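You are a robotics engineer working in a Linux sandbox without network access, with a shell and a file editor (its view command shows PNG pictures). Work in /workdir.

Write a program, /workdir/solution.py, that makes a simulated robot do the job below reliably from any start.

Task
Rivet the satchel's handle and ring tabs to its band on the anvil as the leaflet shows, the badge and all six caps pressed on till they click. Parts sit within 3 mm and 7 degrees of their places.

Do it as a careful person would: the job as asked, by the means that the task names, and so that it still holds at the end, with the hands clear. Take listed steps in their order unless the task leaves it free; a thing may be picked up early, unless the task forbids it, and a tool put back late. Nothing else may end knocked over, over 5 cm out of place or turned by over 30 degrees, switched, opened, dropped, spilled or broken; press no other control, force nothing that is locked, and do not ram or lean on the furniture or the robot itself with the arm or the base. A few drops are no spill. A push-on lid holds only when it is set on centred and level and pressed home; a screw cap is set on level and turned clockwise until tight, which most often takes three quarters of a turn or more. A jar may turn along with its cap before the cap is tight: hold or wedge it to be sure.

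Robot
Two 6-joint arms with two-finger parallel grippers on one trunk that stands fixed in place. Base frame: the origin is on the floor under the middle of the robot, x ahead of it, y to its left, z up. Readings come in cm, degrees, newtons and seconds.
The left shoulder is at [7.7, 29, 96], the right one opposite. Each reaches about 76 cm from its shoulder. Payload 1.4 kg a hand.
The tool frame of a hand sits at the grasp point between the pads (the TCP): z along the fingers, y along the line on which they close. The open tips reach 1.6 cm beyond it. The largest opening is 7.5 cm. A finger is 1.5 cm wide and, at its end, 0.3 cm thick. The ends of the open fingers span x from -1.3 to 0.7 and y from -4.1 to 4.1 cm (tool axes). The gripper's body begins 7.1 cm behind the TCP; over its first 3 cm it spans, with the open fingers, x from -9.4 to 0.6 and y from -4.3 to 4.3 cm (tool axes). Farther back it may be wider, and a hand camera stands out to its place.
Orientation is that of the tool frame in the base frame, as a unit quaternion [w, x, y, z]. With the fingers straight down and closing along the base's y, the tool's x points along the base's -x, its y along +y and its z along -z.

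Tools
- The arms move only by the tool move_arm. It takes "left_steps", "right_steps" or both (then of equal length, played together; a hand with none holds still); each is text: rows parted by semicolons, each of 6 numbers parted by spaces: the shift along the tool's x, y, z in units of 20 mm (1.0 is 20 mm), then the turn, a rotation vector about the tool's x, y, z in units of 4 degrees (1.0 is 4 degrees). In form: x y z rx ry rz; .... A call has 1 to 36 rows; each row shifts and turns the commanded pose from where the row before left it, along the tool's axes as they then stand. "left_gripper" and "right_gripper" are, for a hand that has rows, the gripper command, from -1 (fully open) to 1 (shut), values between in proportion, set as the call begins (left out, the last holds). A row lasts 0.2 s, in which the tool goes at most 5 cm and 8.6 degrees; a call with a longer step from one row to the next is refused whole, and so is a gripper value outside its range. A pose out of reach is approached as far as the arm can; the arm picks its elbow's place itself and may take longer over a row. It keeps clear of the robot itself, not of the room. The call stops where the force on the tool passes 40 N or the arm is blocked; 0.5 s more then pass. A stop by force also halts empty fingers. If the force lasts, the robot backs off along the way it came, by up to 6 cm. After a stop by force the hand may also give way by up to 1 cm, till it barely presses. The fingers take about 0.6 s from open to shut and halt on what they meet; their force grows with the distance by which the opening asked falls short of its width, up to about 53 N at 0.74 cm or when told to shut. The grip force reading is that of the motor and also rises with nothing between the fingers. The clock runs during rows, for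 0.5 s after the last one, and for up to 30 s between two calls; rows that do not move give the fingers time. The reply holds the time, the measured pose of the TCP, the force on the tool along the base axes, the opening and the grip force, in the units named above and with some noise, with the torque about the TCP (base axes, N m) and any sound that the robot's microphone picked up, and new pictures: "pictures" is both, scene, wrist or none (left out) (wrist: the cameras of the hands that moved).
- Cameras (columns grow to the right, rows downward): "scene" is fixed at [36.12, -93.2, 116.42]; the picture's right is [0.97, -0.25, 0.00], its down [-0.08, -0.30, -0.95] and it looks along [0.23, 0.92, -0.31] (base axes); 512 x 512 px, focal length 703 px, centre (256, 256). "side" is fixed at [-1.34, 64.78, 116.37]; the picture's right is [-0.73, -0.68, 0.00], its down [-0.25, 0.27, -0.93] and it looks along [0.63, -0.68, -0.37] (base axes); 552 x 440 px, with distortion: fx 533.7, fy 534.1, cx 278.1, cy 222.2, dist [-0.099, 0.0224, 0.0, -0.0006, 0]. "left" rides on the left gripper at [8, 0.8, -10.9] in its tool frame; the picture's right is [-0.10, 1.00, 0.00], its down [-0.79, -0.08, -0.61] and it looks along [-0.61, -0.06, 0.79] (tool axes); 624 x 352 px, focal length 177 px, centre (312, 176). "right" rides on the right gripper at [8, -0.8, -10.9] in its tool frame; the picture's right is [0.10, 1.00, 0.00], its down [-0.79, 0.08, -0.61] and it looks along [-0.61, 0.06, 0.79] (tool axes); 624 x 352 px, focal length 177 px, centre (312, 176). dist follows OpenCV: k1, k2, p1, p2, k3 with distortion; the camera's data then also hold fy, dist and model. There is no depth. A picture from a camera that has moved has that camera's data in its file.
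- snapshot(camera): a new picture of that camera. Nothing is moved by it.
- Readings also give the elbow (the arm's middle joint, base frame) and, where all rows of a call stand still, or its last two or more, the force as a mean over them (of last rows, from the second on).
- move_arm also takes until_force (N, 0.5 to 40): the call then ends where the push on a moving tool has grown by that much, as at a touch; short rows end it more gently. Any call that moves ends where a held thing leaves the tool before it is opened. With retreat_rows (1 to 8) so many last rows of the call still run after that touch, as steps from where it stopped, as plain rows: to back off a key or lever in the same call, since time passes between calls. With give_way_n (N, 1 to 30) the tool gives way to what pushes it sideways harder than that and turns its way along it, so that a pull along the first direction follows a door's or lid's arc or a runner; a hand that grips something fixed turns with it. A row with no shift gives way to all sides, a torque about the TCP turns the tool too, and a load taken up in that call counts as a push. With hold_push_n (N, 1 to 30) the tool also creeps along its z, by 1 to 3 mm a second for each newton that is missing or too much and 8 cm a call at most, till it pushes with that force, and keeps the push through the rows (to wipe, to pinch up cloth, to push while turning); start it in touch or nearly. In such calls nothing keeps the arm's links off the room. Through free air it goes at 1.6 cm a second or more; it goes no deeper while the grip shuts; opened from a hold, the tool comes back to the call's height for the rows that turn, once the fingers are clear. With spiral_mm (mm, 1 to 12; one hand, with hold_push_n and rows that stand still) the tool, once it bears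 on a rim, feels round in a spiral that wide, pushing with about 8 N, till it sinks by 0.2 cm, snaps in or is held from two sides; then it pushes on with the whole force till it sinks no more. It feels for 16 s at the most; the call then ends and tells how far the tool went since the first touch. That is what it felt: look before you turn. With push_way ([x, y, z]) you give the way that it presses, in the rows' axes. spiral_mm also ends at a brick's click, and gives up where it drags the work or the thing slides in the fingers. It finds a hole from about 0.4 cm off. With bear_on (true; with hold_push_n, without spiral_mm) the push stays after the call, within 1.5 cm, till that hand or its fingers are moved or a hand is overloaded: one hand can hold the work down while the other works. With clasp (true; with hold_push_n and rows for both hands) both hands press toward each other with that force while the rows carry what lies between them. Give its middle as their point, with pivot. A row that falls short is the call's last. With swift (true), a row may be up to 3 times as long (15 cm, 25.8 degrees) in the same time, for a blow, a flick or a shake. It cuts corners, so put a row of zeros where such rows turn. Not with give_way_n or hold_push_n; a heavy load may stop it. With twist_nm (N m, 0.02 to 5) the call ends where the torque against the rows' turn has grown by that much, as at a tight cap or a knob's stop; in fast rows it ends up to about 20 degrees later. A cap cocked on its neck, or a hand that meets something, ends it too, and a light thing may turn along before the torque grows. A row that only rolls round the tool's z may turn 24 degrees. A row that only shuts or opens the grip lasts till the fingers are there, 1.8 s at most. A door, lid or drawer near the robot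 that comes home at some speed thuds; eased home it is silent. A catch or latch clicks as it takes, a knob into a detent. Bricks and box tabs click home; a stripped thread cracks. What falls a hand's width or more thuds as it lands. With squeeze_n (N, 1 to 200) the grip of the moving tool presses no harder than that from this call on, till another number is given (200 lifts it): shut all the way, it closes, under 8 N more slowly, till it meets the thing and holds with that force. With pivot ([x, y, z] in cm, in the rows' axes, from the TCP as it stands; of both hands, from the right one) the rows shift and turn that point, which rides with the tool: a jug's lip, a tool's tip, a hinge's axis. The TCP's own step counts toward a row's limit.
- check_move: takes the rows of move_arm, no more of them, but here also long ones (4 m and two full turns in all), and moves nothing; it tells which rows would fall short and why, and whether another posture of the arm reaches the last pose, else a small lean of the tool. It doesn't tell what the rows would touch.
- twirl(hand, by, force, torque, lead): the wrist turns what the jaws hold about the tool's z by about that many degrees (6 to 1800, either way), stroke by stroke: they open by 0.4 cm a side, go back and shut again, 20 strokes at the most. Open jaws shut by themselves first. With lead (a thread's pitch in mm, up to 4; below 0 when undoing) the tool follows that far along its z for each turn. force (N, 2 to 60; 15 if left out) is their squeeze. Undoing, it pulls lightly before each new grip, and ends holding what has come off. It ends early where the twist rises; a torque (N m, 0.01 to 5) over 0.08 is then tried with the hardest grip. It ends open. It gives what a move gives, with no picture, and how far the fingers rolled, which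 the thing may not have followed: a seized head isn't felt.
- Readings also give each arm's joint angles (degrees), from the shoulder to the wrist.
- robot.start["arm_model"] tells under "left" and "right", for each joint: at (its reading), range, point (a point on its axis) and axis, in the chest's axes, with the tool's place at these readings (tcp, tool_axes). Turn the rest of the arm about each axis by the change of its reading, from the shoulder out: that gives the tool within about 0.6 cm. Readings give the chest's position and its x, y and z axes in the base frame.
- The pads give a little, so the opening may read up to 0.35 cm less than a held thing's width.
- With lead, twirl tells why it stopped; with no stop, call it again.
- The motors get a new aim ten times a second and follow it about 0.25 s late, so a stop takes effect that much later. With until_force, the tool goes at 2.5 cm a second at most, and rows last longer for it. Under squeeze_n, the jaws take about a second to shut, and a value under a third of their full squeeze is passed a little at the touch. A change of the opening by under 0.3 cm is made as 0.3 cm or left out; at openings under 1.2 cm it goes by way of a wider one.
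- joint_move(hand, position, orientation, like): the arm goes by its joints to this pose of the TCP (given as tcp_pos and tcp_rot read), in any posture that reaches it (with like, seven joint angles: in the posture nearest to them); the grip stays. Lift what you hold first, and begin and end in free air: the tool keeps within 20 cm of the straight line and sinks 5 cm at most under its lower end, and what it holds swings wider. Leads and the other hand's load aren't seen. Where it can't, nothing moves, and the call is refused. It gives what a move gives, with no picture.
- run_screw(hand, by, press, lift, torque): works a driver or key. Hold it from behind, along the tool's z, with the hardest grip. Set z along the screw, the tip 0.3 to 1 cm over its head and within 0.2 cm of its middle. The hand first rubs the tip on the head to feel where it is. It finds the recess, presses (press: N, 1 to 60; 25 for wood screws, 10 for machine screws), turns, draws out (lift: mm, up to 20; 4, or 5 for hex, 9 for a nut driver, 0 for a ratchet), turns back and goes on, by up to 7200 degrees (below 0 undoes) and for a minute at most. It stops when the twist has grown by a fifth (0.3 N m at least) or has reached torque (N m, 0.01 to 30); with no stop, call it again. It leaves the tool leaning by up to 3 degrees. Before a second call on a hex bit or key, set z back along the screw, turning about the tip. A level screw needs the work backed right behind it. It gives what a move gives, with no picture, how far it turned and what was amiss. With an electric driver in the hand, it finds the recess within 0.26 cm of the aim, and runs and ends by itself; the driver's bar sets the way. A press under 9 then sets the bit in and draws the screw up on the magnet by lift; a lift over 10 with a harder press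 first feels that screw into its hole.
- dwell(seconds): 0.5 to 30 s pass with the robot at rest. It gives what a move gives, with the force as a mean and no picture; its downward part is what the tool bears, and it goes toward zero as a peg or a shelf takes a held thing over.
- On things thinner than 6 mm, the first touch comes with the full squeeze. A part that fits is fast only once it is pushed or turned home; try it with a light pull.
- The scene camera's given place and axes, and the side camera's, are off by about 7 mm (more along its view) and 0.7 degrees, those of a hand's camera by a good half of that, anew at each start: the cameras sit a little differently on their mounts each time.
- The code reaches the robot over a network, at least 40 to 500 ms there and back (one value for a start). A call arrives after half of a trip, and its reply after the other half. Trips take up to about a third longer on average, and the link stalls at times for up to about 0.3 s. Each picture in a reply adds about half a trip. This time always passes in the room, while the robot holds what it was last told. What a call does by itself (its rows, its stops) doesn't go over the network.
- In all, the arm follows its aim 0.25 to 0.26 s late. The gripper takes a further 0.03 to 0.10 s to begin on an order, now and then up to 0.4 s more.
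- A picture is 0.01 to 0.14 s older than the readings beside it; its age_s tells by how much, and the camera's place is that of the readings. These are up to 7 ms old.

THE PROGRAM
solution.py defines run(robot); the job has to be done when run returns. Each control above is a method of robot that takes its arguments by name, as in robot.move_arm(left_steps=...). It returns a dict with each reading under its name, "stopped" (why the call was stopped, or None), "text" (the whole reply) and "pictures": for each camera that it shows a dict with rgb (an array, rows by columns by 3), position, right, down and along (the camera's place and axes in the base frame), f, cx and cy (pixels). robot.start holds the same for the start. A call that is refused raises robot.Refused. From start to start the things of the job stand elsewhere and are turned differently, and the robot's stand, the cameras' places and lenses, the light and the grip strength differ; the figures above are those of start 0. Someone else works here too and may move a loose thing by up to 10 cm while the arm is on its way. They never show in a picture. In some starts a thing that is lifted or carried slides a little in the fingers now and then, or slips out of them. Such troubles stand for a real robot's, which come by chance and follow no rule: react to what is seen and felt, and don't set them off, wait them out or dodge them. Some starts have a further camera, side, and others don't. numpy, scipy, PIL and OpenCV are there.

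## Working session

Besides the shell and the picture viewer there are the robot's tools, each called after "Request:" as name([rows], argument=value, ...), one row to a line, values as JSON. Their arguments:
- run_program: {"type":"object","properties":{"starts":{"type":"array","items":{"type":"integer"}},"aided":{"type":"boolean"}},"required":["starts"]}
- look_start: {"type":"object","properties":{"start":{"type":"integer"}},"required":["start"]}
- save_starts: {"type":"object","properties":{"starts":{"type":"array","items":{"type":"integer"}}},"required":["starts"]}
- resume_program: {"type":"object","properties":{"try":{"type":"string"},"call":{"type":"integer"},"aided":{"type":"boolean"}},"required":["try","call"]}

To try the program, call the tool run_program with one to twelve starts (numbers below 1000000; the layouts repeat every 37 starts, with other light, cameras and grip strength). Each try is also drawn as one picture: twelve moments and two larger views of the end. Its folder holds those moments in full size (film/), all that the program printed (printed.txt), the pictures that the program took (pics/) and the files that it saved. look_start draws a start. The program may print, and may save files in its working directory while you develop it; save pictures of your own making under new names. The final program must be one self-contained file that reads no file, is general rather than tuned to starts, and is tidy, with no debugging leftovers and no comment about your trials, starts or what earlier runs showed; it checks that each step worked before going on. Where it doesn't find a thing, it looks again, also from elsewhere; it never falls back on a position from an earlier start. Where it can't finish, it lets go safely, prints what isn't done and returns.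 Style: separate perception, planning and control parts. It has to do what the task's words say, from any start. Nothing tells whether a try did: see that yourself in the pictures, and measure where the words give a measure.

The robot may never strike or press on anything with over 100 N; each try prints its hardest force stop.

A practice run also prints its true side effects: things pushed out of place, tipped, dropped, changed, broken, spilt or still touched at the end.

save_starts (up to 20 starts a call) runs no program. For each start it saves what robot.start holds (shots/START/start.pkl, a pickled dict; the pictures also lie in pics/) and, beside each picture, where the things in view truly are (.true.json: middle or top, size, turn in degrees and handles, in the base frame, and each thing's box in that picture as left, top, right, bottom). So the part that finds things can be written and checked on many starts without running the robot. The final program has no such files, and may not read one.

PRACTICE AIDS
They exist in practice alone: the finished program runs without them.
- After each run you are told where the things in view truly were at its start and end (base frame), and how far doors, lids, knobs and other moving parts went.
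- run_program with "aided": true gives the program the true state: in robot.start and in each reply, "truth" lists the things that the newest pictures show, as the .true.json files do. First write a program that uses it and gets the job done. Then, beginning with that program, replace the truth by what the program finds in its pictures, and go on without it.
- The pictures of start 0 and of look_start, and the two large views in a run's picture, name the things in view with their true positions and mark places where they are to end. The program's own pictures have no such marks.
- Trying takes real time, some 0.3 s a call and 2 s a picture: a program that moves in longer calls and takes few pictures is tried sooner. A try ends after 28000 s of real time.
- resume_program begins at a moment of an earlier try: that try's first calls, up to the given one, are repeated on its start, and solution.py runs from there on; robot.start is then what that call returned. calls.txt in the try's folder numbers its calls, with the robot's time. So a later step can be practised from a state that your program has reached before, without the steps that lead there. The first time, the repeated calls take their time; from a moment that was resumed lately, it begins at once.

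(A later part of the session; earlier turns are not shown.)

```bash
cd /workdir && cat src/30*.py
```

```text
# =============================================================================================
# Planning
# =============================================================================================

TIP_CORNERS = np.array([-0.52, 0.7])  # the x of the two corners of a finger's tip
ALL_ROUND = range(0, 360, 15)

# The places from which the right hand surveys the table, each with its yaw, tilt and lean; the
# left hand takes their mirror images.
TOUR = [((30, -20, 96), 20, 0, 0), ((40, -10, 92), 10, 0, 0), ((48, -13, 89), 20, 14, 0), ((42, -10, 87), 70, 5, 0),
        ((43, -28, 88), 75, 5, 0), ((36, -18, 90), 30, 0, 24), ((36, -16, 89), 20, 0, -24), ((38, -17, 88), -45, 0, 0),
        ((26, -12, 88), 0, -8, 0), ((28, -30, 88), -10, 0, 0)]
PARKED = ((24, -42, 98), -20, 0, 0)


def station(eye, place, yaw, tilt, lean):
    """A pose that is given for the right hand, for this eye's hand."""
    side = eye.kinematics.sign
    return pointing(np.multiply(place, (1, side, 1)), yaw * side, tilt, lean * side)


class Slot:
    """The place of one part: along the anvil, above its top, and the slots on whose parts it is
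    centred. The badge and the caps stand proud of their places until they are pressed."""

    def __init__(self, shape, along, height, yaws, anchors=()):
        self.shape, self.along, self.yaws, self.anchors = shape, along, yaws, anchors
        self.proud = {BADGE: 0.14, CAP: 0.15}.get(shape, 0)
        self.height = height + self.proud
        self.ends = np.outer((-1, 1), X) * {STRIP: 12.1, BAND: 12.1, HANDLE: 9.6, BADGE: 1.1}.get(shape, 0)
        self.part, self.done = None, False

    def __str__(self):
        return "the %s at %.1f cm from the anvil's middle" % (self.shape.name, self.along)

    def goals(self, scene):
        return [scene.on_anvil(self.along, self.height, yaw) for yaw in self.yaws]

    def home(self, scene, near):
        """The goal that is turned most like a given pose, centred on the anchors as they stand."""
        goal = max(self.goals(scene), key=lambda goal: goal[:3, 0] @ near[:3, 0])
        if not self.anchors:
            return goal
        offsets = np.array([slot.part.place - scene.on_anvil(slot.along)[:3, 3] for slot in self.anchors])
        levers = np.array([slot.along - self.along for slot in self.anchors])
        turn = np.degrees(levers @ offsets @ scene.anvil.pose[:3, 1] / max(levers @ levers, 1))
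        return nudged(goal, np.r_[offsets.mean(0)[:2], 0, 0, 0, turn])


def leaflet_steps():
    """The slots in the order of the leaflet; those of one list are checked together."""
    posts = [Slot(POST, along, -DIMPLE_DEPTH, ALL_ROUND) for along in POST_PLACES]
    on_band = STRIP_THICKNESS + BAND_THICKNESS
    band = Slot(BAND, 0, STRIP_THICKNESS, (0, 180), posts)
    singles = [Slot(STRIP, 0, 0, (0, 180), posts), band, Slot(BADGE, 0, on_band, (0, 180), [band]),
               Slot(TAB, POST_PLACES[5], on_band, [0], posts[5:]), Slot(TAB, POST_PLACES[0], on_band, [180], posts[:1]),
               Slot(HANDLE, 0, on_band, (0, 180), posts[1:5]),
               *(Slot(CAP, post.along, on_band + FOOT_THICKNESS, ALL_ROUND, [post]) for post in posts[::-1])]
    return [posts[:2:-1], posts[:3], *([slot] for slot in singles)]


class Grasp:
    """A pose of the fingers on a part, the width that they hold, and how far they open for it."""

    def __init__(self, fingers, width, opening, cost=0.0):
        self.fingers, self.width, self.opening, self.cost = fingers, width, opening, cost
        self.point_in_part = apply(fingers, FINGER_END * Z)


def pinch(point, yaw, tilt, pad_x, pad_height=0.0, lean=0.0):
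    """The pose of fingers that have this point of their pads at the given point."""
    return pointing(point, yaw, tilt, lean) @ pose((-pad_x, 0, pad_height - FINGER_END))


def corner_drop(pad_x, tilt):
    """How far the lowest corner of tilted fingertips is below this point of their ends."""
    return np.max((TIP_CORNERS - pad_x) * np.sin(np.radians(tilt)))


def pinch_down_to(level, along, yaw, tilt, lean=0.0, pad_x=None):
    """The pose of fingers whose lowest corner is on this level, beside the given x."""
    pad_x = np.interp(tilt, (-15, 5), (0.0, 0.35)) if pad_x is None else pad_x
    return pinch((along, 0, level + corner_drop(pad_x, tilt)), yaw, tilt, pad_x, 0, lean)


def tilt_cost(tilt):
    return ((tilt - 5) / 30) ** 2 + max(tilt - 45, -20 - tilt, 0) / 3


@functools.cache
def grasps_of(shape):
    """The ways to hold a part for putting it in its place."""
    tilts = np.r_[-34, -30:51:5, 53]
    if shape is POST:
        return [Grasp(pinch_down_to(level, 0, yaw, tilt), 0.36, 1.8, cost + tilt_cost(tilt))
                for yaw in ALL_ROUND for tilt in tilts for level, cost in ((0.75, 0), (1.05, 5))]
    if shape is CAP:
        return ([Grasp(pinch_down_to(0.14, 0, yaw, tilt), 1.14, 2.3, tilt_cost(tilt))
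                 for yaw in ALL_ROUND for tilt in tilts]
                + [Grasp(pinch_down_to(0.1, 0, yaw, tilt, 0, pad_x), 1.14, 1.9, 3 + tilt_cost(tilt))
                   for yaw in ALL_ROUND for tilt, pad_x in ((20, -0.4), (30, -0.15), (40, 0.05))])
    if shape in (STRIP, BAND):
        width = np.ptp(shape.corners[:, 1])
        return [Grasp(pinch_down_to(-0.45 - 0.03 * abs(lean), along, yaw, tilt, lean), width, width + 1.4,
                      tilt_cost(tilt) + (along / 5) ** 2 + abs(lean) / 2)
                for yaw in (0, 180) for tilt in tilts[4:-1] for along in np.arange(-11, 11.1) for lean in (0, -7, 7, -14, 14)]
    if shape is HANDLE:
        return [Grasp(pinch((0, 0, 4.46), yaw, tilt, 0, 0.9, lean), 1.72, 3.6, tilt_cost(tilt) + (lean / 20) ** 2)
                for yaw in (0, 180) for tilt in tilts for lean in np.arange(-60, 61, 7.5)]
    if shape is TAB:
        return ([Grasp(pinch((RING, 0, 1.7), yaw, tilt, 0.1), 0.34, 1.8, tilt_cost(tilt))
                 for yaw in (-90, 90) for tilt in tilts]
                + [Grasp(pinch_down_to(0.45, RING, yaw, tilt), 3.0, 4.4, 1 + tilt_cost(tilt))
                   for yaw in (0, 180) for tilt in tilts])
    return [Grasp(pinch_down_to(0.08, 0, yaw, tilt), width, width + 1.4, cost + tilt_cost(tilt))
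            for yaws, width, cost in (((0, 180), 1.76, 0), ((-90, 90), 3.92, 3)) for yaw in yaws for tilt in tilts]


def fallen_grasps(body, turns=(-90, 90)):
    """The ways to hold a fallen post or cap by its head; unless other turns are given, across the
    head, for turning it about its y axis."""
    middle = apply(body.pose, (0, 0, POST_HEAD / 2 if body.shape is POST else 0.42))
    rise = middle[2] - max(apply(body.pose, body.shape.corners)[:, 2].min(), TABLE) - 0.12
    grasps = []
    for yaw, tilt in itertools.product(heading(body.pose[:3, 1]) + np.array(turns), range(-27, 52, 6)):
        pad_x = np.interp(tilt, (-27, 45), (0.05, 0.3))
        pad_height = (rise - corner_drop(pad_x, tilt)) / np.cos(np.radians(tilt))
        grasps.append(Grasp(inverse(body.pose) @ pinch(middle, yaw, tilt, pad_x, pad_height), 1.12, 2.4))
    return grasps


@functools.cache
def pushes_on(shape):
    """The ways to set the fingertips on the top of a part."""
    top = shape.corners[:, 2].max() * Z
    return [Grasp(pinch(top, yaw, tilt, np.interp(tilt, (4, 16), (0.1, 0.6))), 0.3, 0.3, (tilt / 10) ** 2)
            for yaw in ALL_ROUND for tilt in range(0, 49, 4)]


def clearance(shape, placed, obstacles):
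    """The least gap between a shape at a pose and the obstacles, up to 1.5 cm."""
    edges = apply(placed, shape.edges)
    gap = 1.5
    for body in obstacles:
        near = edges[norm(edges - apply(body.pose, body.shape.middle)) < body.shape.radius + 1.5]
        if len(near):
            gap = min(gap, body.shape.distance(apply(inverse(body.pose), near)),
                      shape.distance(apply(inverse(placed) @ body.pose, body.shape.edges)))
    return gap


def clearance_above(shape, placed, obstacles):
    """As clearance, also on the way down to that pose."""
    return min(clearance(shape, shifted(placed, rise * Z), obstacles) for rise in (0, 1.3, 3))


class Transfer:
    """One carry of a part: the hand, its grasp, and the poses at which it takes and leaves the part."""

    def __init__(self, eye, grasp, start, goal, cost):
        self.eye, self.grasp, self.start, self.goal, self.cost = eye, grasp, start, goal, cost


class Planner:
    """Chooses hands, grasps, stopovers and viewpoints that suit the arms and keep clear of things."""

    FRONT, BACK, LEFT = -20, 19, 34  # how far the table is free, in the frame of the bench

    def __init__(self, scene, eyes):
        self.scene, self.eyes = scene, eyes

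    def strain(self, eye, fingers):
        """How awkward each of these poses is for the arm; infinite where it is out of reach."""
        kinematics = eye.kinematics
        cost = 0
        for rise in (0, 2.5):
            joints = kinematics.joints(shifted(fingers, rise * Z - eye.errors[16:])) - eye.errors[:6]
            room = kinematics.margins(joints) - [5, 5, 7, 4, 4, 4]
            tight = np.maximum(1 - room / [15, 15, 49, 15, 15, 15], 0) ** 2 @ [1, 1, 3.8, 1, 1, 1]
            folded = np.sum(np.maximum((joints[..., [0, 2]] - [60, 135]) / 12, 0) ** 2, -1)
            gap = kinematics.trunk_gap(shifted(fingers, rise * Z))
            near_trunk = 4 * np.maximum(1 - gap / 4, 0) ** 2
            cost = cost + np.where((room.min(-1) > 0) & (gap > 0.5), tight + folded + near_trunk, np.inf)
        corners = gripper(2.0).outermost
        fingers = inverse(self.scene.bench) @ fingers
        x, y, z = np.moveaxis(fingers[..., :3, :3] @ corners.T + fingers[..., :3, 3:], -2, 0)
        cost += 2 * np.maximum(x - self.BACK - 0.3 * z, 0).max(-1) + 0.2 * np.maximum(y - self.LEFT - z, 0).max(-1)
        return np.where(np.all(z > np.interp(FINGER_END - corners[:, 2], (0, 6), (0.06, 0.45)), -1), cost, np.inf)

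    def strains(self, eye, places, holds, place_costs=0):
        """The strain of each hold on a part at each of these poses."""
        strains = np.reshape([self.strain(eye, place @ holds) for place in places], (len(places), len(holds)))
        return strains + np.reshape(place_costs, (-1, 1))

    def transfers(self, start, goals, grasps, obstacles, goal_costs=0):
        """Yields the ways to carry a part from start to one of the goals, about the best first."""
        crowdings = {}

        def crowding(fingers, opening):
            key = opening, fingers.round(2).tobytes()
            if key not in crowdings:
                gap = clearance_above(gripper(round(opening, 1)), fingers, obstacles)
                crowdings[key] = 6 * max(1 - gap / 0.6, 0) ** 2 + 20 * (gap < 0.02) if gap > -0.15 else np.inf
            return crowdings[key]

        @functools.cache
        def blindness(eye, grasp):
            cameras = [shifted(start @ grasp.fingers @ inverse(eye.grip), rise * Z)[:3, 3] for rise in (1.2, 3)]
            spot = apply(start, [grasp.point_in_part])
            return sum(3 * any(body.shape.hides(body.pose, camera, spot, 0.3)[0] for body in obstacles
                               if body.shape in (HANDLE, TAB, ANVIL, BADGE, BAND, STRIP)) for camera in cameras)

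        options = []
        holds = np.array([grasp.fingers for grasp in grasps])
        for eye in self.eyes:
            costs = self.strain(eye, start @ holds) + [grasp.cost for grasp in grasps]
            usable = np.flatnonzero(np.isfinite(costs))
            costs = costs[usable] + self.strains(eye, goals, holds[usable], goal_costs)
            options += [(costs[k, j], eye, grasps[usable[j]], goals[k]) for k, j in np.argwhere(np.isfinite(costs))]
        options.sort(key=lambda option: option[0])
        waiting = []
        for cost, eye, grasp, goal in options:
            while waiting and waiting[-1].cost <= cost:
                yield waiting.pop()
            cost += crowding(start @ grasp.fingers, grasp.opening)
            if np.isfinite(cost):
                cost += crowding(goal @ grasp.fingers, grasp.width + 0.3) + blindness(eye, grasp)
            if np.isfinite(cost):
                waiting = sorted([*waiting, Transfer(eye, grasp, start, goal, cost)], key=lambda transfer: -transfer.cost)
        yield from reversed(waiting)

    def prospects(self, starts, goals, grasps, goal_costs=0):
        """The cost of the best transfer from each of the starts, leaving obstacles aside."""
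        holds = np.array([grasp.fingers for grasp in grasps])
        return np.min([(self.strains(eye, starts, holds) + [grasp.cost for grasp in grasps]
                        + self.strains(eye, goals, holds, goal_costs).min(0, initial=np.inf)).min(1)
                       for eye in self.eyes], 0)

    def free_spots(self, body, count=6):
        """Places on the bare table in front of the anvil, apart from each other, with the most room round them."""
        spots = apply(self.scene.bench, [(-x, y, 0) for x in range(6, 17, 2) for y in range(-18, 19, 2)])
        others = np.vstack([apply(other.pose, other.shape.edges) for other in self.scene.standing(body)])
        room = np.array([min(norm((others - spot)[:, :2]).min(), 6) for spot in spots]) - 0.01 * norm(spots - body.place)
        chosen = []
        for _ in range(count):
            chosen.append(spots[room.argmax()])
            room[norm(spots - chosen[-1]) < 7] = -np.inf
        return chosen

    def rests(self, body, tilts=(0,), drops=(0,)):
        """Poses in which a part can be let go, and their costs: on the bare table or, for the long
        flat parts, across the block, where their ends can be taken again."""
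        poses, costs = [], []
        blocks = [other for other in self.scene.fixtures if other.shape is BLOCK and body.shape in (STRIP, BAND)]
        others = self.scene.standing(body, *blocks)
        flats = ([block.pose @ pose((0, y, BLOCK_TOP), yaw * Z)
                  for block in blocks for y in (0, -4, 4) for yaw in (0, -15, 15, 180, 165, 195)]
                 or [pose(spot, yaw * Z) for spot in self.free_spots(body) for yaw in ALL_ROUND])
        for flat in flats:
            front = apply(inverse(self.scene.bench) @ flat, body.shape.corners)[:, 0].min()
            gap = clearance(body.shape, flat, others)
            if gap > 0.15 if blocks else gap > 1.0 and front > self.FRONT:
                for tilt, drop in itertools.product(tilts, drops):
                    turn = pose(turn=tilt * Y)
                    poses.append(flat @ shifted(turn, (drop - apply(turn, body.shape.corners)[:, 2].min()) * Z))
                    costs.append(((tilt - min(tilts)) / 18) ** 2 + 3 * drop)
        return poses, costs

    def deliveries(self, body, goals):
        """Yields the ways to carry an upright part straight to one of the goals."""
        return self.transfers(body.pose, goals, grasps_of(body.shape), self.scene.standing(body))

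    def stopovers(self, body, goals):
        """Yields the ways to carry a part to a place from which it gets to one of the goals more easily."""
        rests, _ = self.rests(body)
        grasps = grasps_of(body.shape)
        return self.transfers(body.pose, rests, grasps, self.scene.standing(body), self.prospects(rests, goals, grasps))

    def returns(self, body, start, grasps):
        """Yields the ways to put a part back where it came from, or else on the bare table."""
        rests, costs = self.rests(body)
        return self.transfers(start, [body.berth, *rests], grasps, self.scene.standing(body), [-3, *costs])

    def rightings(self, body):
        """Yields the ways to turn a fallen post or cap onto its base or, if it stands on its top,
        onto its side; after them the ways to lay it where that can be done."""
        tilt, obstacles = tilt_of(body.pose), self.scene.standing(body)
        rests, costs = self.rests(body, (96, 102, 108, 114) if tilt > 140 else (0, 12, 24, 34), (0.05, 0.2, 0.35))
        spins = [Body(body.shape, body.pose @ pose(turn=spin * Z)) for spin in (range(0, 360, 30) if tilt > 170 else [0])]
        yield from heapq.merge(*(self.transfers(spun.pose, rests, fallen_grasps(spun), obstacles, costs) for spun in spins),
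                               key=lambda transfer: transfer.cost)
        layings, _ = self.rests(body, [tilt], [0.05])
        grasps = fallen_grasps(body, (-90, 90, 0, 180) if body.shape is CAP else (-90, 90, -70, 70, -110, 110))
        prospects = self.prospects(layings, rests, fallen_grasps(body), costs)
        yield from self.transfers(body.pose, layings, grasps, obstacles, prospects)

    def in_the_way(self):
        """The loose parts that the band would cover or touch on the anvil."""
        inward = inverse(self.scene.anvil.pose)
        return [body for body in self.scene.loose if body.shape in (CAP, TAB)
                and np.all(abs(apply(inward @ body.pose, body.shape.edges))[:, :2] < (15.5, 3.0), 1).any()]

    def sweep_places(self):
        """Places from whose near views the whole table round the anvil is seen."""
        return [apply(self.scene.bench, (x, y, 0)) for x, y in (
            (-12, 22), (10, 22), (10, 8), (-12, 8), (-12, -8), (10, -8), (10, -24), (-12, -24))]

    def lookout(self, place):
        """The point over a place at which to look so that the hand keeps above whatever may be there."""
        height = 1.5 if self.scene.count(HANDLE) else 5.5
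        return np.r_[place[:2], max(TABLE + height, level_at(place, self.scene.supports()) + 0.5)]

    def view_poses(self, eye, place, apart_from, extra_cost):
        """Yields poses from which a camera sees a place closely, and from other sides than the given views."""
        stances = list(itertools.product(ALL_ROUND, range(-20, 51, 10), (1.5, 3.5, 6), (0, 4)))
        poses = np.array([pose(place, yaw * Z) @ pointing((beyond, 0, 4.6 - 0.02 * tilt + rise), 0, tilt)
                          for yaw, tilt, beyond, rise in stances])
        cameras = poses @ inverse(eye.grip)
        sights = place - cameras[:, :3, 3]
        costs = extra_cost + self.strain(eye, poses) + (norm(sights) / 9) ** 2 + 4 * unit(sights)[:, 2] ** 2
        costs += [0.3 * max(-tilt, tilt - 40, 0) for _, tilt, _, _ in stances]
        costs[dot(unit(sights), cameras[:, :3, 2]) < 0.82] = np.inf
        for view in apart_from:
            costs += 8 * np.maximum(unit(sights * [1, 1, 0]) @ unit((place - view.camera[:3, 3]) * [1, 1, 0]), 0) ** 2
        obstacles = self.scene.standing()
        for k in np.argsort(costs):
            if np.isfinite(costs[k]) and clearance_above(LOOKING_HAND, poses[k], obstacles) > 1.2:
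                yield costs[k], eye, poses[k]
```

```bash
cd /workdir && cat src/40*.py src/50*.py
```

```text
# =============================================================================================
# Control
# =============================================================================================


class Arm:
    """Moves one arm. Targets are true poses of the fingers; the aim is what the motors are told."""

    COMPLIANCE = np.array([0.65, 0.65, 0.67, 4.9, 4.7, 4.7])  # degrees per N m
    BACKLASH = np.array([0.11, 0, 0, 0, 0, 0])  # of the joints that no weight holds to one side

    def __init__(self, robot, hand):
        self.robot, self.hand = robot, hand
        self.eye = Eye(hand, robot.start)
        self.kinematics = self.eye.kinematics
        self.drift = np.zeros(6)  # the slack of the joints in the latest picture
        self.joints = self.kinematics.joints(read_tool(robot.start, hand))
        self.snaps = 0
        self.note(robot.start)
        self.aim = self.kinematics.tool(self.joints)

    def note(self, reply):
        self.reply = reply
        motors = self.kinematics.joints(read_tool(reply, self.hand))
        self.eye.lash = np.clip(self.joints - motors, -self.BACKLASH, self.BACKLASH)
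        self.joints = motors + self.eye.lash
        self.opening = reply[self.hand + "_grip_width"]
        self.force = np.array(reply.get(self.hand + "_mean force", reply[self.hand + "_ft_force"]))
        self.snaps += any(line.startswith("heard") and ("snap" in line or "click" in line)
                          for line in reply.get("text", "").splitlines())

    @property
    def fingers(self):
        return self.eye.fingers(self.joints + self.drift)

    def command(self, target):
        """The aim at which an arm without friction would have its fingers at the target."""
        return self.kinematics.tool(self.eye.joints_for(target) - self.drift)

    def row(self, aim):
        """The row that takes the aim there, rounded as the robot rounds it."""
        step = inverse(self.aim) @ aim
        shift, turn = step[:3, 3].round(2), turn_of(step).round(2)
        if max(norm(shift), norm(turn)) < 0.025:
            return "0 0 0 0 0 0"
        self.aim = self.aim @ pose(shift, turn)
        return " ".join("%g" % value for value in np.r_[shift / 2, turn / 4])

    def play(self, aims, rest=2, opening=None, look=False, **options):
        """Plays the aims, one a row, and rests for some rows; tells whether all were played."""
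        aims = [*aims, *[aims[-1] if aims else self.aim] * rest]
        if opening is not None:
            options[self.hand + "_gripper"] = float(np.clip(1 - opening / 3.75, -1, 1))
        for first in range(0, len(aims), 36):
            if look and first + 36 >= len(aims):
                options["pictures"] = "wrist"
            start = self.aim
            options[self.hand + "_steps"] = ";".join(self.row(aim) for aim in aims[first:first + 36])
            try:
                self.note(self.robot.move_arm(**options))
            except self.robot.Refused as refusal:
                self.aim = start
                raise Trouble("a move was refused: %s" % refusal)
            if self.reply["stopped"] or "out of reach" in self.reply["text"]:
                self.follow()
                return False
        return True

    def follow(self, gain=1.0):
        """Counts the aim as being where the arm is, so that later moves make up for its lag."""
        self.aim = nudged(self.aim, gain * twist_between(self.aim, self.kinematics.tool(self.joints)))

    def line(self, start, end, pace=1.0):
        """Aims that lead from start to end in a straight line; pace is in cm a row."""
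        twist = twist_between(start, end)
        count = int(max(norm(twist[:3]) / pace, norm(twist[3:]) / 7.5)) + 1
        return [nudged(start, twist * (k + 1) / count) for k in range(count)]

    def raised(self, aim, floor, corners):
        """The aim lifted until these corners of the tool frame are above the floor, drawn in if
        that is out of reach, and kept off the trunk."""
        lowest = apply(self.eye.fingers(self.kinematics.joints(aim)), corners)[:, 2].min()
        aim = shifted(aim, max(floor - lowest, 0) * Z)
        inward = unit((self.kinematics.base - aim[:3, 3]) * [1, 1, 0])
        for _ in range(40):
            if self.kinematics.joints(aim)[2] < 30:
                aim = shifted(aim, 0.25 * inward)
            elif self.kinematics.trunk_gap(aim) < 2:
                aim = shifted(aim, (0.25, 0, 0.15))
            else:
                break
        return aim

    def route(self, start, end, floor, corners):
        """Aims that lead up, across with all joints turning evenly, and down."""
        twist = twist_between(start, end)
        if norm(twist[:2]) < 1.5 and norm(twist[3:]) < 8:
            return self.line(start, end)
        first, last = self.kinematics.joints(start), self.kinematics.joints(end)
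        count = int(max(norm(twist[:3]) / 3, norm(twist[3:]) / 6, abs(last - first).max() / 6)) + 2
        across = [self.raised(self.kinematics.tool(joints), floor, corners) for joints in np.linspace(first, last, count)]
        aims = self.line(start, across[0], 2.0) + across[:1]
        for aim in across[1:] + across[-1:]:
            aims += self.line(aims[-1], aim, 4.5)
        return aims + self.line(aims[-1], end, 1.5)

    def travel(self, target, floor, corners, **options):
        """Goes to the target by way of the floor; the fingers open or shut only once they are up there."""
        up = self.raised(self.aim, floor, corners)
        if abs(options.get("opening", self.opening) - self.opening) > 0.5 and up[2, 3] > self.aim[2, 3] + 1:
            self.play(self.line(self.aim, up, 2.0), rest=0)
        if not self.play(self.route(self.aim, self.command(target), floor, corners), **options):
            print('TRAVEL', said(self))  #D
            raise Trouble("the %s arm was stopped on its way" % self.hand)

    def can_travel(self, targets, floor, corners):
        """Whether the robot would let the arm travel to these targets, one after the other."""
        start, rows = self.aim, []
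        for target in targets:
            aims = self.route(self.aim, self.command(target), floor, corners)
            rows += [self.row(aims[k]) for k in np.unique(np.linspace(0, len(aims) - 1, 14).round().astype(int))]
        self.aim = start
        text = self.robot.check_move(**{self.hand + "_steps": ";".join(rows)})["text"]
        if "short" in text: print('  refused', self.hand, text[:150])  #D
        return "short" not in text

    def reach(self, target, gain=0.0, pace=0.5, **options):
        """Goes straight to the target, making up for this share of the present lag."""
        self.follow(gain)
        return self.play(self.line(self.aim, self.command(target), pace), **options)

    def settle(self, target, across, height=0.08, tries=8):
        """Shifts about until the fingertips are near their place at the target, or meet something;
        returns how far they are from there."""
        for attempt in range(tries + 1):
            error = apply(self.fingers, FINGER_END * Z) - apply(target, FINGER_END * Z)
            slack = 1 + 0.1 * attempt
            near = norm(error[:2]) < across * slack and abs(error[2]) < height * slack
            if near or attempt == tries or norm(self.force) > 7:
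                return norm(error)
            self.reach(target, 0.5)

    def lift(self, height, **options):
        return self.play(self.line(self.aim, shifted(self.aim, height * Z), 0.5), **options)

    def grip(self, opening, squeeze=200, **options):
        """Shuts or opens the fingers and gives them time."""
        self.play([], rest=8 if opening == 0 else 4, opening=opening, squeeze_n=squeeze, **options)

    def pushing(self, target, point, force):
        """The aim at which the fingers stay at the target while they push down on a point."""
        joints = self.eye.joints_for(target) - self.drift
        _, axes, pivots = self.kinematics.chain(joints)
        torques = np.cross(axes, point - self.eye.errors[16:] - pivots) @ (-0.01 * force * Z)
        return self.kinematics.tool(joints + self.COMPLIANCE * torques)

    def touch(self, target, point, force, clear=0.3, **options):
        """Hops onto the target and leans lightly on a point there. The aim hops much higher than
        the fingers do, as friction holds them back both ways. Tells whether that went smoothly."""
        top, above, down = (self.command(shifted(target, height * Z)) for height in (clear + 1.1, clear, 0))
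        rise = shifted(self.aim, max(top[2, 3] - self.aim[2, 3], 0) * Z)
        return self.play([*self.line(self.aim, rise, 0.8), *self.line(rise, top, 0.5), *self.line(top, above, 0.6),
                          *self.line(above, down, 0.2), *self.line(down, self.pushing(target, point, force), 0.3)],
                         **options)

    def press(self, target, point, force):
        """Leans on a point, pushes briefly with this force and eases off; tells whether it snapped."""
        snaps, aims = self.snaps, [self.aim]
        for each in (*np.arange(3, min(force, 20), 3), force, force, force / 2, force / 4, 2):
            aims += self.line(aims[-1], self.pushing(target, point, each), 3.5)
        self.play(aims[1:], squeeze_n=200)
        print('   press', force, self.fingers[:3, 3] - target[:3, 3], self.force, said(self))  #D
        return self.snaps > snaps

    def allow_for(self, error):
        """Makes later moves end less far by this twist, as far as it is level and small."""
        limits = np.array([0.2, 0.2, 0, 0, 0, 0.6])
        self.aim = nudged(self.aim, np.clip(error, -limits, limits))

    def view(self):
        if self.hand not in self.reply["pictures"]:
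            self.play([], rest=1, look=True)
        return View(self.eye, self.reply)


class Astray(Trouble):
    """Parts are not where, or not what, they were thought to be."""

    def __init__(self, bodies, place):
        super().__init__("a %s is not where it should be" % bodies[0].shape.name)
        self.bodies, self.place = bodies, place


class Hands:
    """Takes parts up and sets them down, with the pictures guiding the arms."""

    SQUEEZE, FIRM_SQUEEZE, TOUCH = 30, 50, 3.6  # the forces of grips and of a dab, in N
    PRESSES = (20, 25, 29, 33, 36, 39)

    def __init__(self, robot):
        self.arms = {hand: Arm(robot, hand) for hand in ("right", "left")}
        self.arm = self.arms["left"]
        self.scene = self.planner = self.watch = None
        self.held = self.transfer = self.width = None
        self.hold = None  # the pose of the held part in the tool frame since it last slid

    @property
    def snaps(self):
        return sum(arm.snaps for arm in self.arms.values())

    def headroom(self):
        """The height above which the way is free, and the corners of the hand and its load."""
        floor = TABLE + 10 if self.scene is None else max(self.scene.top(), TABLE + 4) + 2
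        load = [apply(self.held.pose, self.held.shape.corners)] if self.held else []
        return floor, np.vstack([gripper(LOOKING).corners, *load])

    def go(self, target, **options):
        self.arm.travel(target, *self.headroom(), **options)

    def park(self):
        self.go(station(self.arm.eye, *PARKED))

    def use(self, eye):
        """Makes this eye's arm the working one, and takes the other out of its way."""
        if self.arm.eye is not eye:
            self.park()
        self.arm = self.arms[eye.hand]
        return self.arm

    def can_go(self, eye, *targets):
        return self.use(eye).can_travel(targets, *self.headroom())

    def first_possible(self, transfers):
        """The first of the transfers that the robot would let its arm make, or None."""
        refused = []
        for transfer in itertools.takewhile(lambda _: len(refused) < 40, itertools.islice(transfers, 400)):
            targets = np.array([transfer.start, transfer.goal]) @ transfer.grasp.fingers
            if all(eye is not transfer.eye or abs(targets - other)[:, :3, :3].max() > 0.2
                   or abs(targets - other).max() > 3 for eye, other in refused):
                if self.can_go(transfer.eye, *targets):
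                    return transfer
                refused.append((transfer.eye, targets))
        return None

    def tour(self):
        """Views of the whole table from well above it."""
        views = []
        for arm in self.arms.values():
            self.use(arm.eye)
            for stop in TOUR:
                self.go(station(arm.eye, *stop), rest=4, opening=7.5, look=True)
                views.append(arm.view())
        return views

    def see(self, trust=1.0):
        view = self.watch.add(self.arm.view())
        self.arm.drift = self.arm.drift + trust * (view.slack - self.arm.drift)
        keep(view, self)  #D
        return view

    def visit(self, target, unsure=(), **options):
        """Goes to the target and has a first look from there."""
        self.go(target, look=True, **options)
        self.watch = Watch(self.scene, unsure)
        return self.see()

    def look_round(self, place, count, unsure=()):
        """Up to so many near views of a place, from different sides."""
        views, self.watch = [], Watch(self.scene, unsure)
        for _ in range(count):
            options = heapq.merge(*(self.planner.view_poses(arm.eye, place, views, 3 * (arm is not self.arm))
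                                    for arm in self.arms.values()), key=lambda option: option[0])
            for _, eye, target in itertools.islice(options, 30):
                if self.can_go(eye, target):
                    self.go(target, opening=LOOKING, look=True)
                    views.append(self.see())
                    break
        return views

    def pick(self, body, transfer):
        arm, grasp = self.use(transfer.eye), transfer.grasp
        body.pose = transfer.start

        def above(height):
            return shifted(body.pose @ grasp.fingers, height * Z)

        def gap():
            return clearance(gripper(round(grasp.opening, 1)), above(0), self.scene.standing(body))

        planned_gap = gap()
        views = [self.visit(above(3), [body], opening=grasp.opening)]
        refind(body, views, self.scene.bodies())
        if body.shape in ROUND: print('  gold %.2f' % gold_match(body, views), describe(reidentify(body, views, self.scene.standing(body))))  #D
        print(' seen', twist_between(transfer.start, body.pose), body.fits, TR(arm, body))  #D
        if belies(views[0], body, self.scene.bodies(), 7):
            raise Astray([body], transfer.start[:3, 3])
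        arm.reach(above(2), 1)
        arm.reach(above(1.2), 0.6, look=True)
        views.append(self.see())
        refine(body, views, self.scene.bodies(), (2, 1.5))
        if gap() < min(0.05, planned_gap - 0.08):
            raise Trouble("there is no room for the fingers at the %s" % body.shape.name)
        arm.reach(above(0.5), 0.5)
        arm.reach(above(0), 0.4)
        miss = arm.settle(above(0), 0.12)
        print(' at grasp err', twist_between(above(0), arm.fingers), arm.force)  #D
        if miss > 0.5:
            raise Trouble("the fingers do not get down to the %s" % body.shape.name)
        self.shut_on(body, grasp)
        self.transfer = transfer
        arm.lift(2.5)
        self.check_grip()

    def shut_on(self, body, grasp):
        """Shuts the fingers on a part and finds how it sits between them."""
        arm = self.arm
        squeeze = self.FIRM_SQUEEZE if body.shape is HANDLE else self.SQUEEZE
        arm.grip(0, squeeze, look=True)
        if body.shape is POST and arm.opening > grasp.width + 0.3:  # on the head instead of the shaft
            print(' shut on head', arm.opening)  #D
            arm.grip(grasp.opening)
            arm.lift(0.7)
            arm.grip(0, squeeze, look=True)
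        print(' shut w %.2f of %.2f' % (arm.opening, grasp.width), said(arm))  #D
        view, stood = self.see(), body.pose
        held = inverse(view.fingers) @ stood
        body.pose, body.holder = shifted(held, -apply(held, grasp.point_in_part)[1] * Y), arm.eye
        track_shutting(body, view, self.scene.bodies())
        print('  in hand', twist_between(held, body.pose), 'w', self.arm.opening, terr(self.arm, body, view))  #D
        if not 0.75 * grasp.width - 0.1 < arm.opening < grasp.width + 0.3 or belies(view, body, self.scene.bodies(), 40):
            body.pose, body.holder = stood, None
            arm.grip(grasp.opening)
            raise Astray([body], body.place)
        if body in self.scene.loose:
            body.berth = stood
        self.held, self.hold, self.width = body, body.pose, arm.opening

    def check_grip(self):
        """Makes sure that the part is still between the fingers."""
        if self.arm.opening < 0.5 * self.width:
            body, self.held = self.held, None
            print('LOST', body.shape.name, self.arm.opening, self.arm.fingers[:3, 3], said(self.arm), TR(self.arm, body))  #D
            raise Astray([body], self.arm.fingers[:3, 3])

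    def check_hold(self, view):
        """Finds how the part sits between the fingers now."""
        self.check_grip()
        body = self.held
        body.pose = self.hold
        track(body, view, self.scene.bodies())
        print('  in hand', body.fits, twist_between(self.hold, body.pose), 'w', self.arm.opening, terr(self.arm, body, view))  #D
        if norm(apply(body.pose, body.shape.outermost) - apply(self.hold, body.shape.outermost)).max() > 0.15:
            self.hold = body.pose

    def carrying(self, goal):
        """The pose of the fingers that brings the held part to the goal."""
        body, transfer = self.held, self.transfer
        fingers = goal @ inverse(body.pose)
        if body.shape in ROUND:
            spin = turn_of(transfer.goal @ transfer.grasp.fingers @ inverse(fingers)) @ goal[:3, 2]
            fingers = goal @ pose(turn=spin * Z) @ inverse(body.pose)
        return fingers

    def carry(self, aside=0 * Z):
        """Brings the held part to well above its goal."""
        self.check_hold(self.visit(self.carrying(shifted(self.transfer.goal, 3 * Z + aside))))

    def come_down(self, goal, height):
        """Brings the held part down to this height over goal() in short steps, learning the arm's lag."""
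        for step, extra in enumerate((1.0, 0.6, 0.3, 0.0)):
            self.arm.reach(self.carrying(shifted(goal(), (height + extra) * Z)), max(1 / (step + 1), 0.4), look=step == 2)
            if step == 2:
                self.check_hold(self.see())

    def dab(self, goal, gain, sink=0.0):
        """Sets the held part down lightly at the goal, or as much lower as it may sink, and learns
        this share of the miss; tells whether the part came to rest there. A post or cap hides its
        place, so only the other parts are looked at."""
        arm, target, look = self.arm, self.carrying(goal), self.held.shape not in ROUND
        smooth = arm.touch(shifted(target, -sink * Z), goal[:3, 3], self.TOUCH - 4.5 * sink, 0.3 + sink, look=look)
        self.check_grip()
        miss = twist_between(target, arm.fingers)
        arm.allow_for(gain * miss * smooth)
        if look:
            self.watch = Watch(self.scene)
            self.check_hold(self.see(0.5))
        print('   dab', miss[:3], 'seen', twist_between(goal, (VV[-1] if look else arm).fingers @ self.held.pose), 'h %.2f' % self.height(), arm.force.round(1), *said(arm))  #D
        return smooth and norm(miss[:2]) < 0.6

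    def height(self):
        """How high the held part is by the joints' readings alone, which tell small changes best."""
        return apply(self.arm.eye.fingers(self.arm.joints), self.hold[:3, 3])[2]

    def count_level(self, level):
        """Counts the held part as slid along the line of sight until it is at this height; a picture
        tells least how far off it is."""
        fingers, body = self.arm.fingers, self.held
        rise = level - apply(fingers, body.place)[2]
        ray = unit(apply(fingers, body.place) - (fingers @ inverse(self.arm.eye.grip))[:3, 3])
        shift = ray * np.clip(rise, -0.6, 0.6) * ray[2] / (ray[2] ** 2 + 0.17)
        self.hold = body.pose = shifted(body.pose, (*shift[:2], rise) @ fingers[:3, :3])
        print('   levelled', shift, terr(self.arm, self.held, VV[-1]))  #D

    def feel_round(self, entry, sink, has_entered, first):
        """Dabs along a stretch of a spiral round entry(); tells whether the held part has entered."""
        for attempt in range(first, first + 8):
            offset = 0.035 * np.sqrt(attempt) * np.array([np.cos(2.4 * attempt), np.sin(2.4 * attempt), 0])
            if not self.dab(shifted(entry(), offset), max(0.25, 0.6 / (1 + 0.5 * (attempt - first))), sink):
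                break
            if has_entered():
                print('  DABS', self.held.shape.name, self.arm.hand, attempt + 1)  #D
                return True
        return False

    def thread(self, entry, ends):
        """Feels for the posts' tips at entry() until these ends of the held part are well over them."""
        def has_entered():
            errors = apply(self.arm.fingers @ self.held.pose, ends) - apply(entry(), ends)
            print('    ends', errors.ravel())  #D
            return errors[:, 2].max() < -0.25

        for first in range(0, 32, 8):
            self.come_down(entry, 0.4)
            if self.feel_round(entry, 0.45, has_entered, first):
                return
        raise Trouble("the %s does not go over its posts" % self.held.shape.name)

    def insert(self, entry, depth, enough):
        """Feels for entry(), a hole of this depth, until the held part sinks by enough. If the hole
        is shallow, a dab beside it tells first how high the part stands when it has missed."""
        def has_entered():
            misses.append(self.height())
            return enough < np.median(misses[:-1]) - misses[-1] < 2 * depth

        place, shallow = entry()[:3, 3], depth < 0.3
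        outward = unit((place - self.arm.kinematics.base) * [1, 1, 0])
        beside = 0.45 * shallow * outward * (1 if outward @ (self.scene.anvil.place - place) > 0.5 else -1)
        for first in range(0, 32, 8):
            self.come_down(lambda: shifted(entry(), beside), 0.4)
            if shallow:
                if not self.dab(shifted(entry(), beside), 0.6):
                    continue
                self.count_level(place[2])
            misses = [self.height() + place[2] - apply(self.arm.fingers, self.held.place)[2]]
            if self.feel_round(entry, depth + 0.05, has_entered, first):
                return
        raise Trouble("the %s does not go into its place" % self.held.shape.name)

    def press_held(self):
        """Presses the held part on where it stands, harder each time; tells whether it has snapped."""
        arm = self.arm
        target = arm.fingers
        for force in self.PRESSES:
            snapped = arm.press(target, apply(target, self.held.place), force)
            moved = twist_between(target, arm.fingers)
            if snapped or arm.reply["stopped"] or norm(moved[:3]) > 0.5:
                break
        print('  SNAPHELD', self.held.shape.name, snapped, force, 'tilt %.0f' % angle_between(target[:3, 2], -Z), 'r %.0f' % norm((target[:3, 3] - arm.kinematics.base)[:2]), 'w', arm.opening, moved)  #D
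        return snapped

    def let_go(self):
        arm, body = self.arm, self.held
        body.pose, body.holder, self.held = arm.fingers @ body.pose, None, None
        arm.reach(shifted(arm.fingers, 0.1 * Z), opening=self.width + 0.9, rest=3)
        arm.lift(3)

    def set_down(self):
        """Lets the held part go at its goal, where that needs no fitting."""
        body, goal = self.held, self.transfer.goal
        self.come_down(lambda: goal, 0.1)
        self.arm.settle(self.carrying(shifted(goal, 0.05 * Z)), 0.4, 0.06, 4)
        self.let_go()
        body.pose = levelled(body.pose, goal)

    def press_home(self, body):
        """Presses on a part with the fingertips, harder each time; tells whether it has snapped."""
        push = self.first_possible(self.planner.transfers(body.pose, [body.pose], pushes_on(body.shape),
                                                          self.scene.standing(body)))
        if push is None:
            raise Trouble("no hand gets at the %s" % body.shape.name)
        arm = self.arm
        print('PUSH', plan_text(body, push), 'r %.0f' % norm((body.place - arm.kinematics.base)[:2]))  #D

        def above(height):
            return shifted(push.goal @ push.grasp.fingers, body.place - push.goal[:3, 3] + height * Z)

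        self.visit(above(2.5), opening=0.35, squeeze_n=200)
        for step, height in enumerate((1.6, 1.1, 0.7)):
            arm.reach(above(height), 1 / (step + 1), look=step == 1)
            if step == 1:
                self.see()
        top = body.place + body.shape.corners[:, 2].max() * Z
        for _ in range(6):
            arm.touch(above(0), top, self.TOUCH)
            error = twist_between(above(0), arm.fingers)
            print('   on top', error[:3], arm.force, arm.opening)  #D
            if norm(error[:2]) < 0.15:
                break
            arm.allow_for(0.5 * error)
        if norm(error[:3]) > 0.45 or arm.opening > 0.8:
            raise Trouble("the fingertips do not get onto the %s" % body.shape.name)
        target = shifted(above(0), error[:3])
        for force in self.PRESSES:
            snapped = arm.press(target, top, force)
            if snapped or arm.reply["stopped"] or norm(twist_between(target, arm.fingers)[:3]) > 0.35:
                break
        print('  SNAP', body.shape.name, snapped, force)  #D
        arm.lift(2.5)
        return snapped
```

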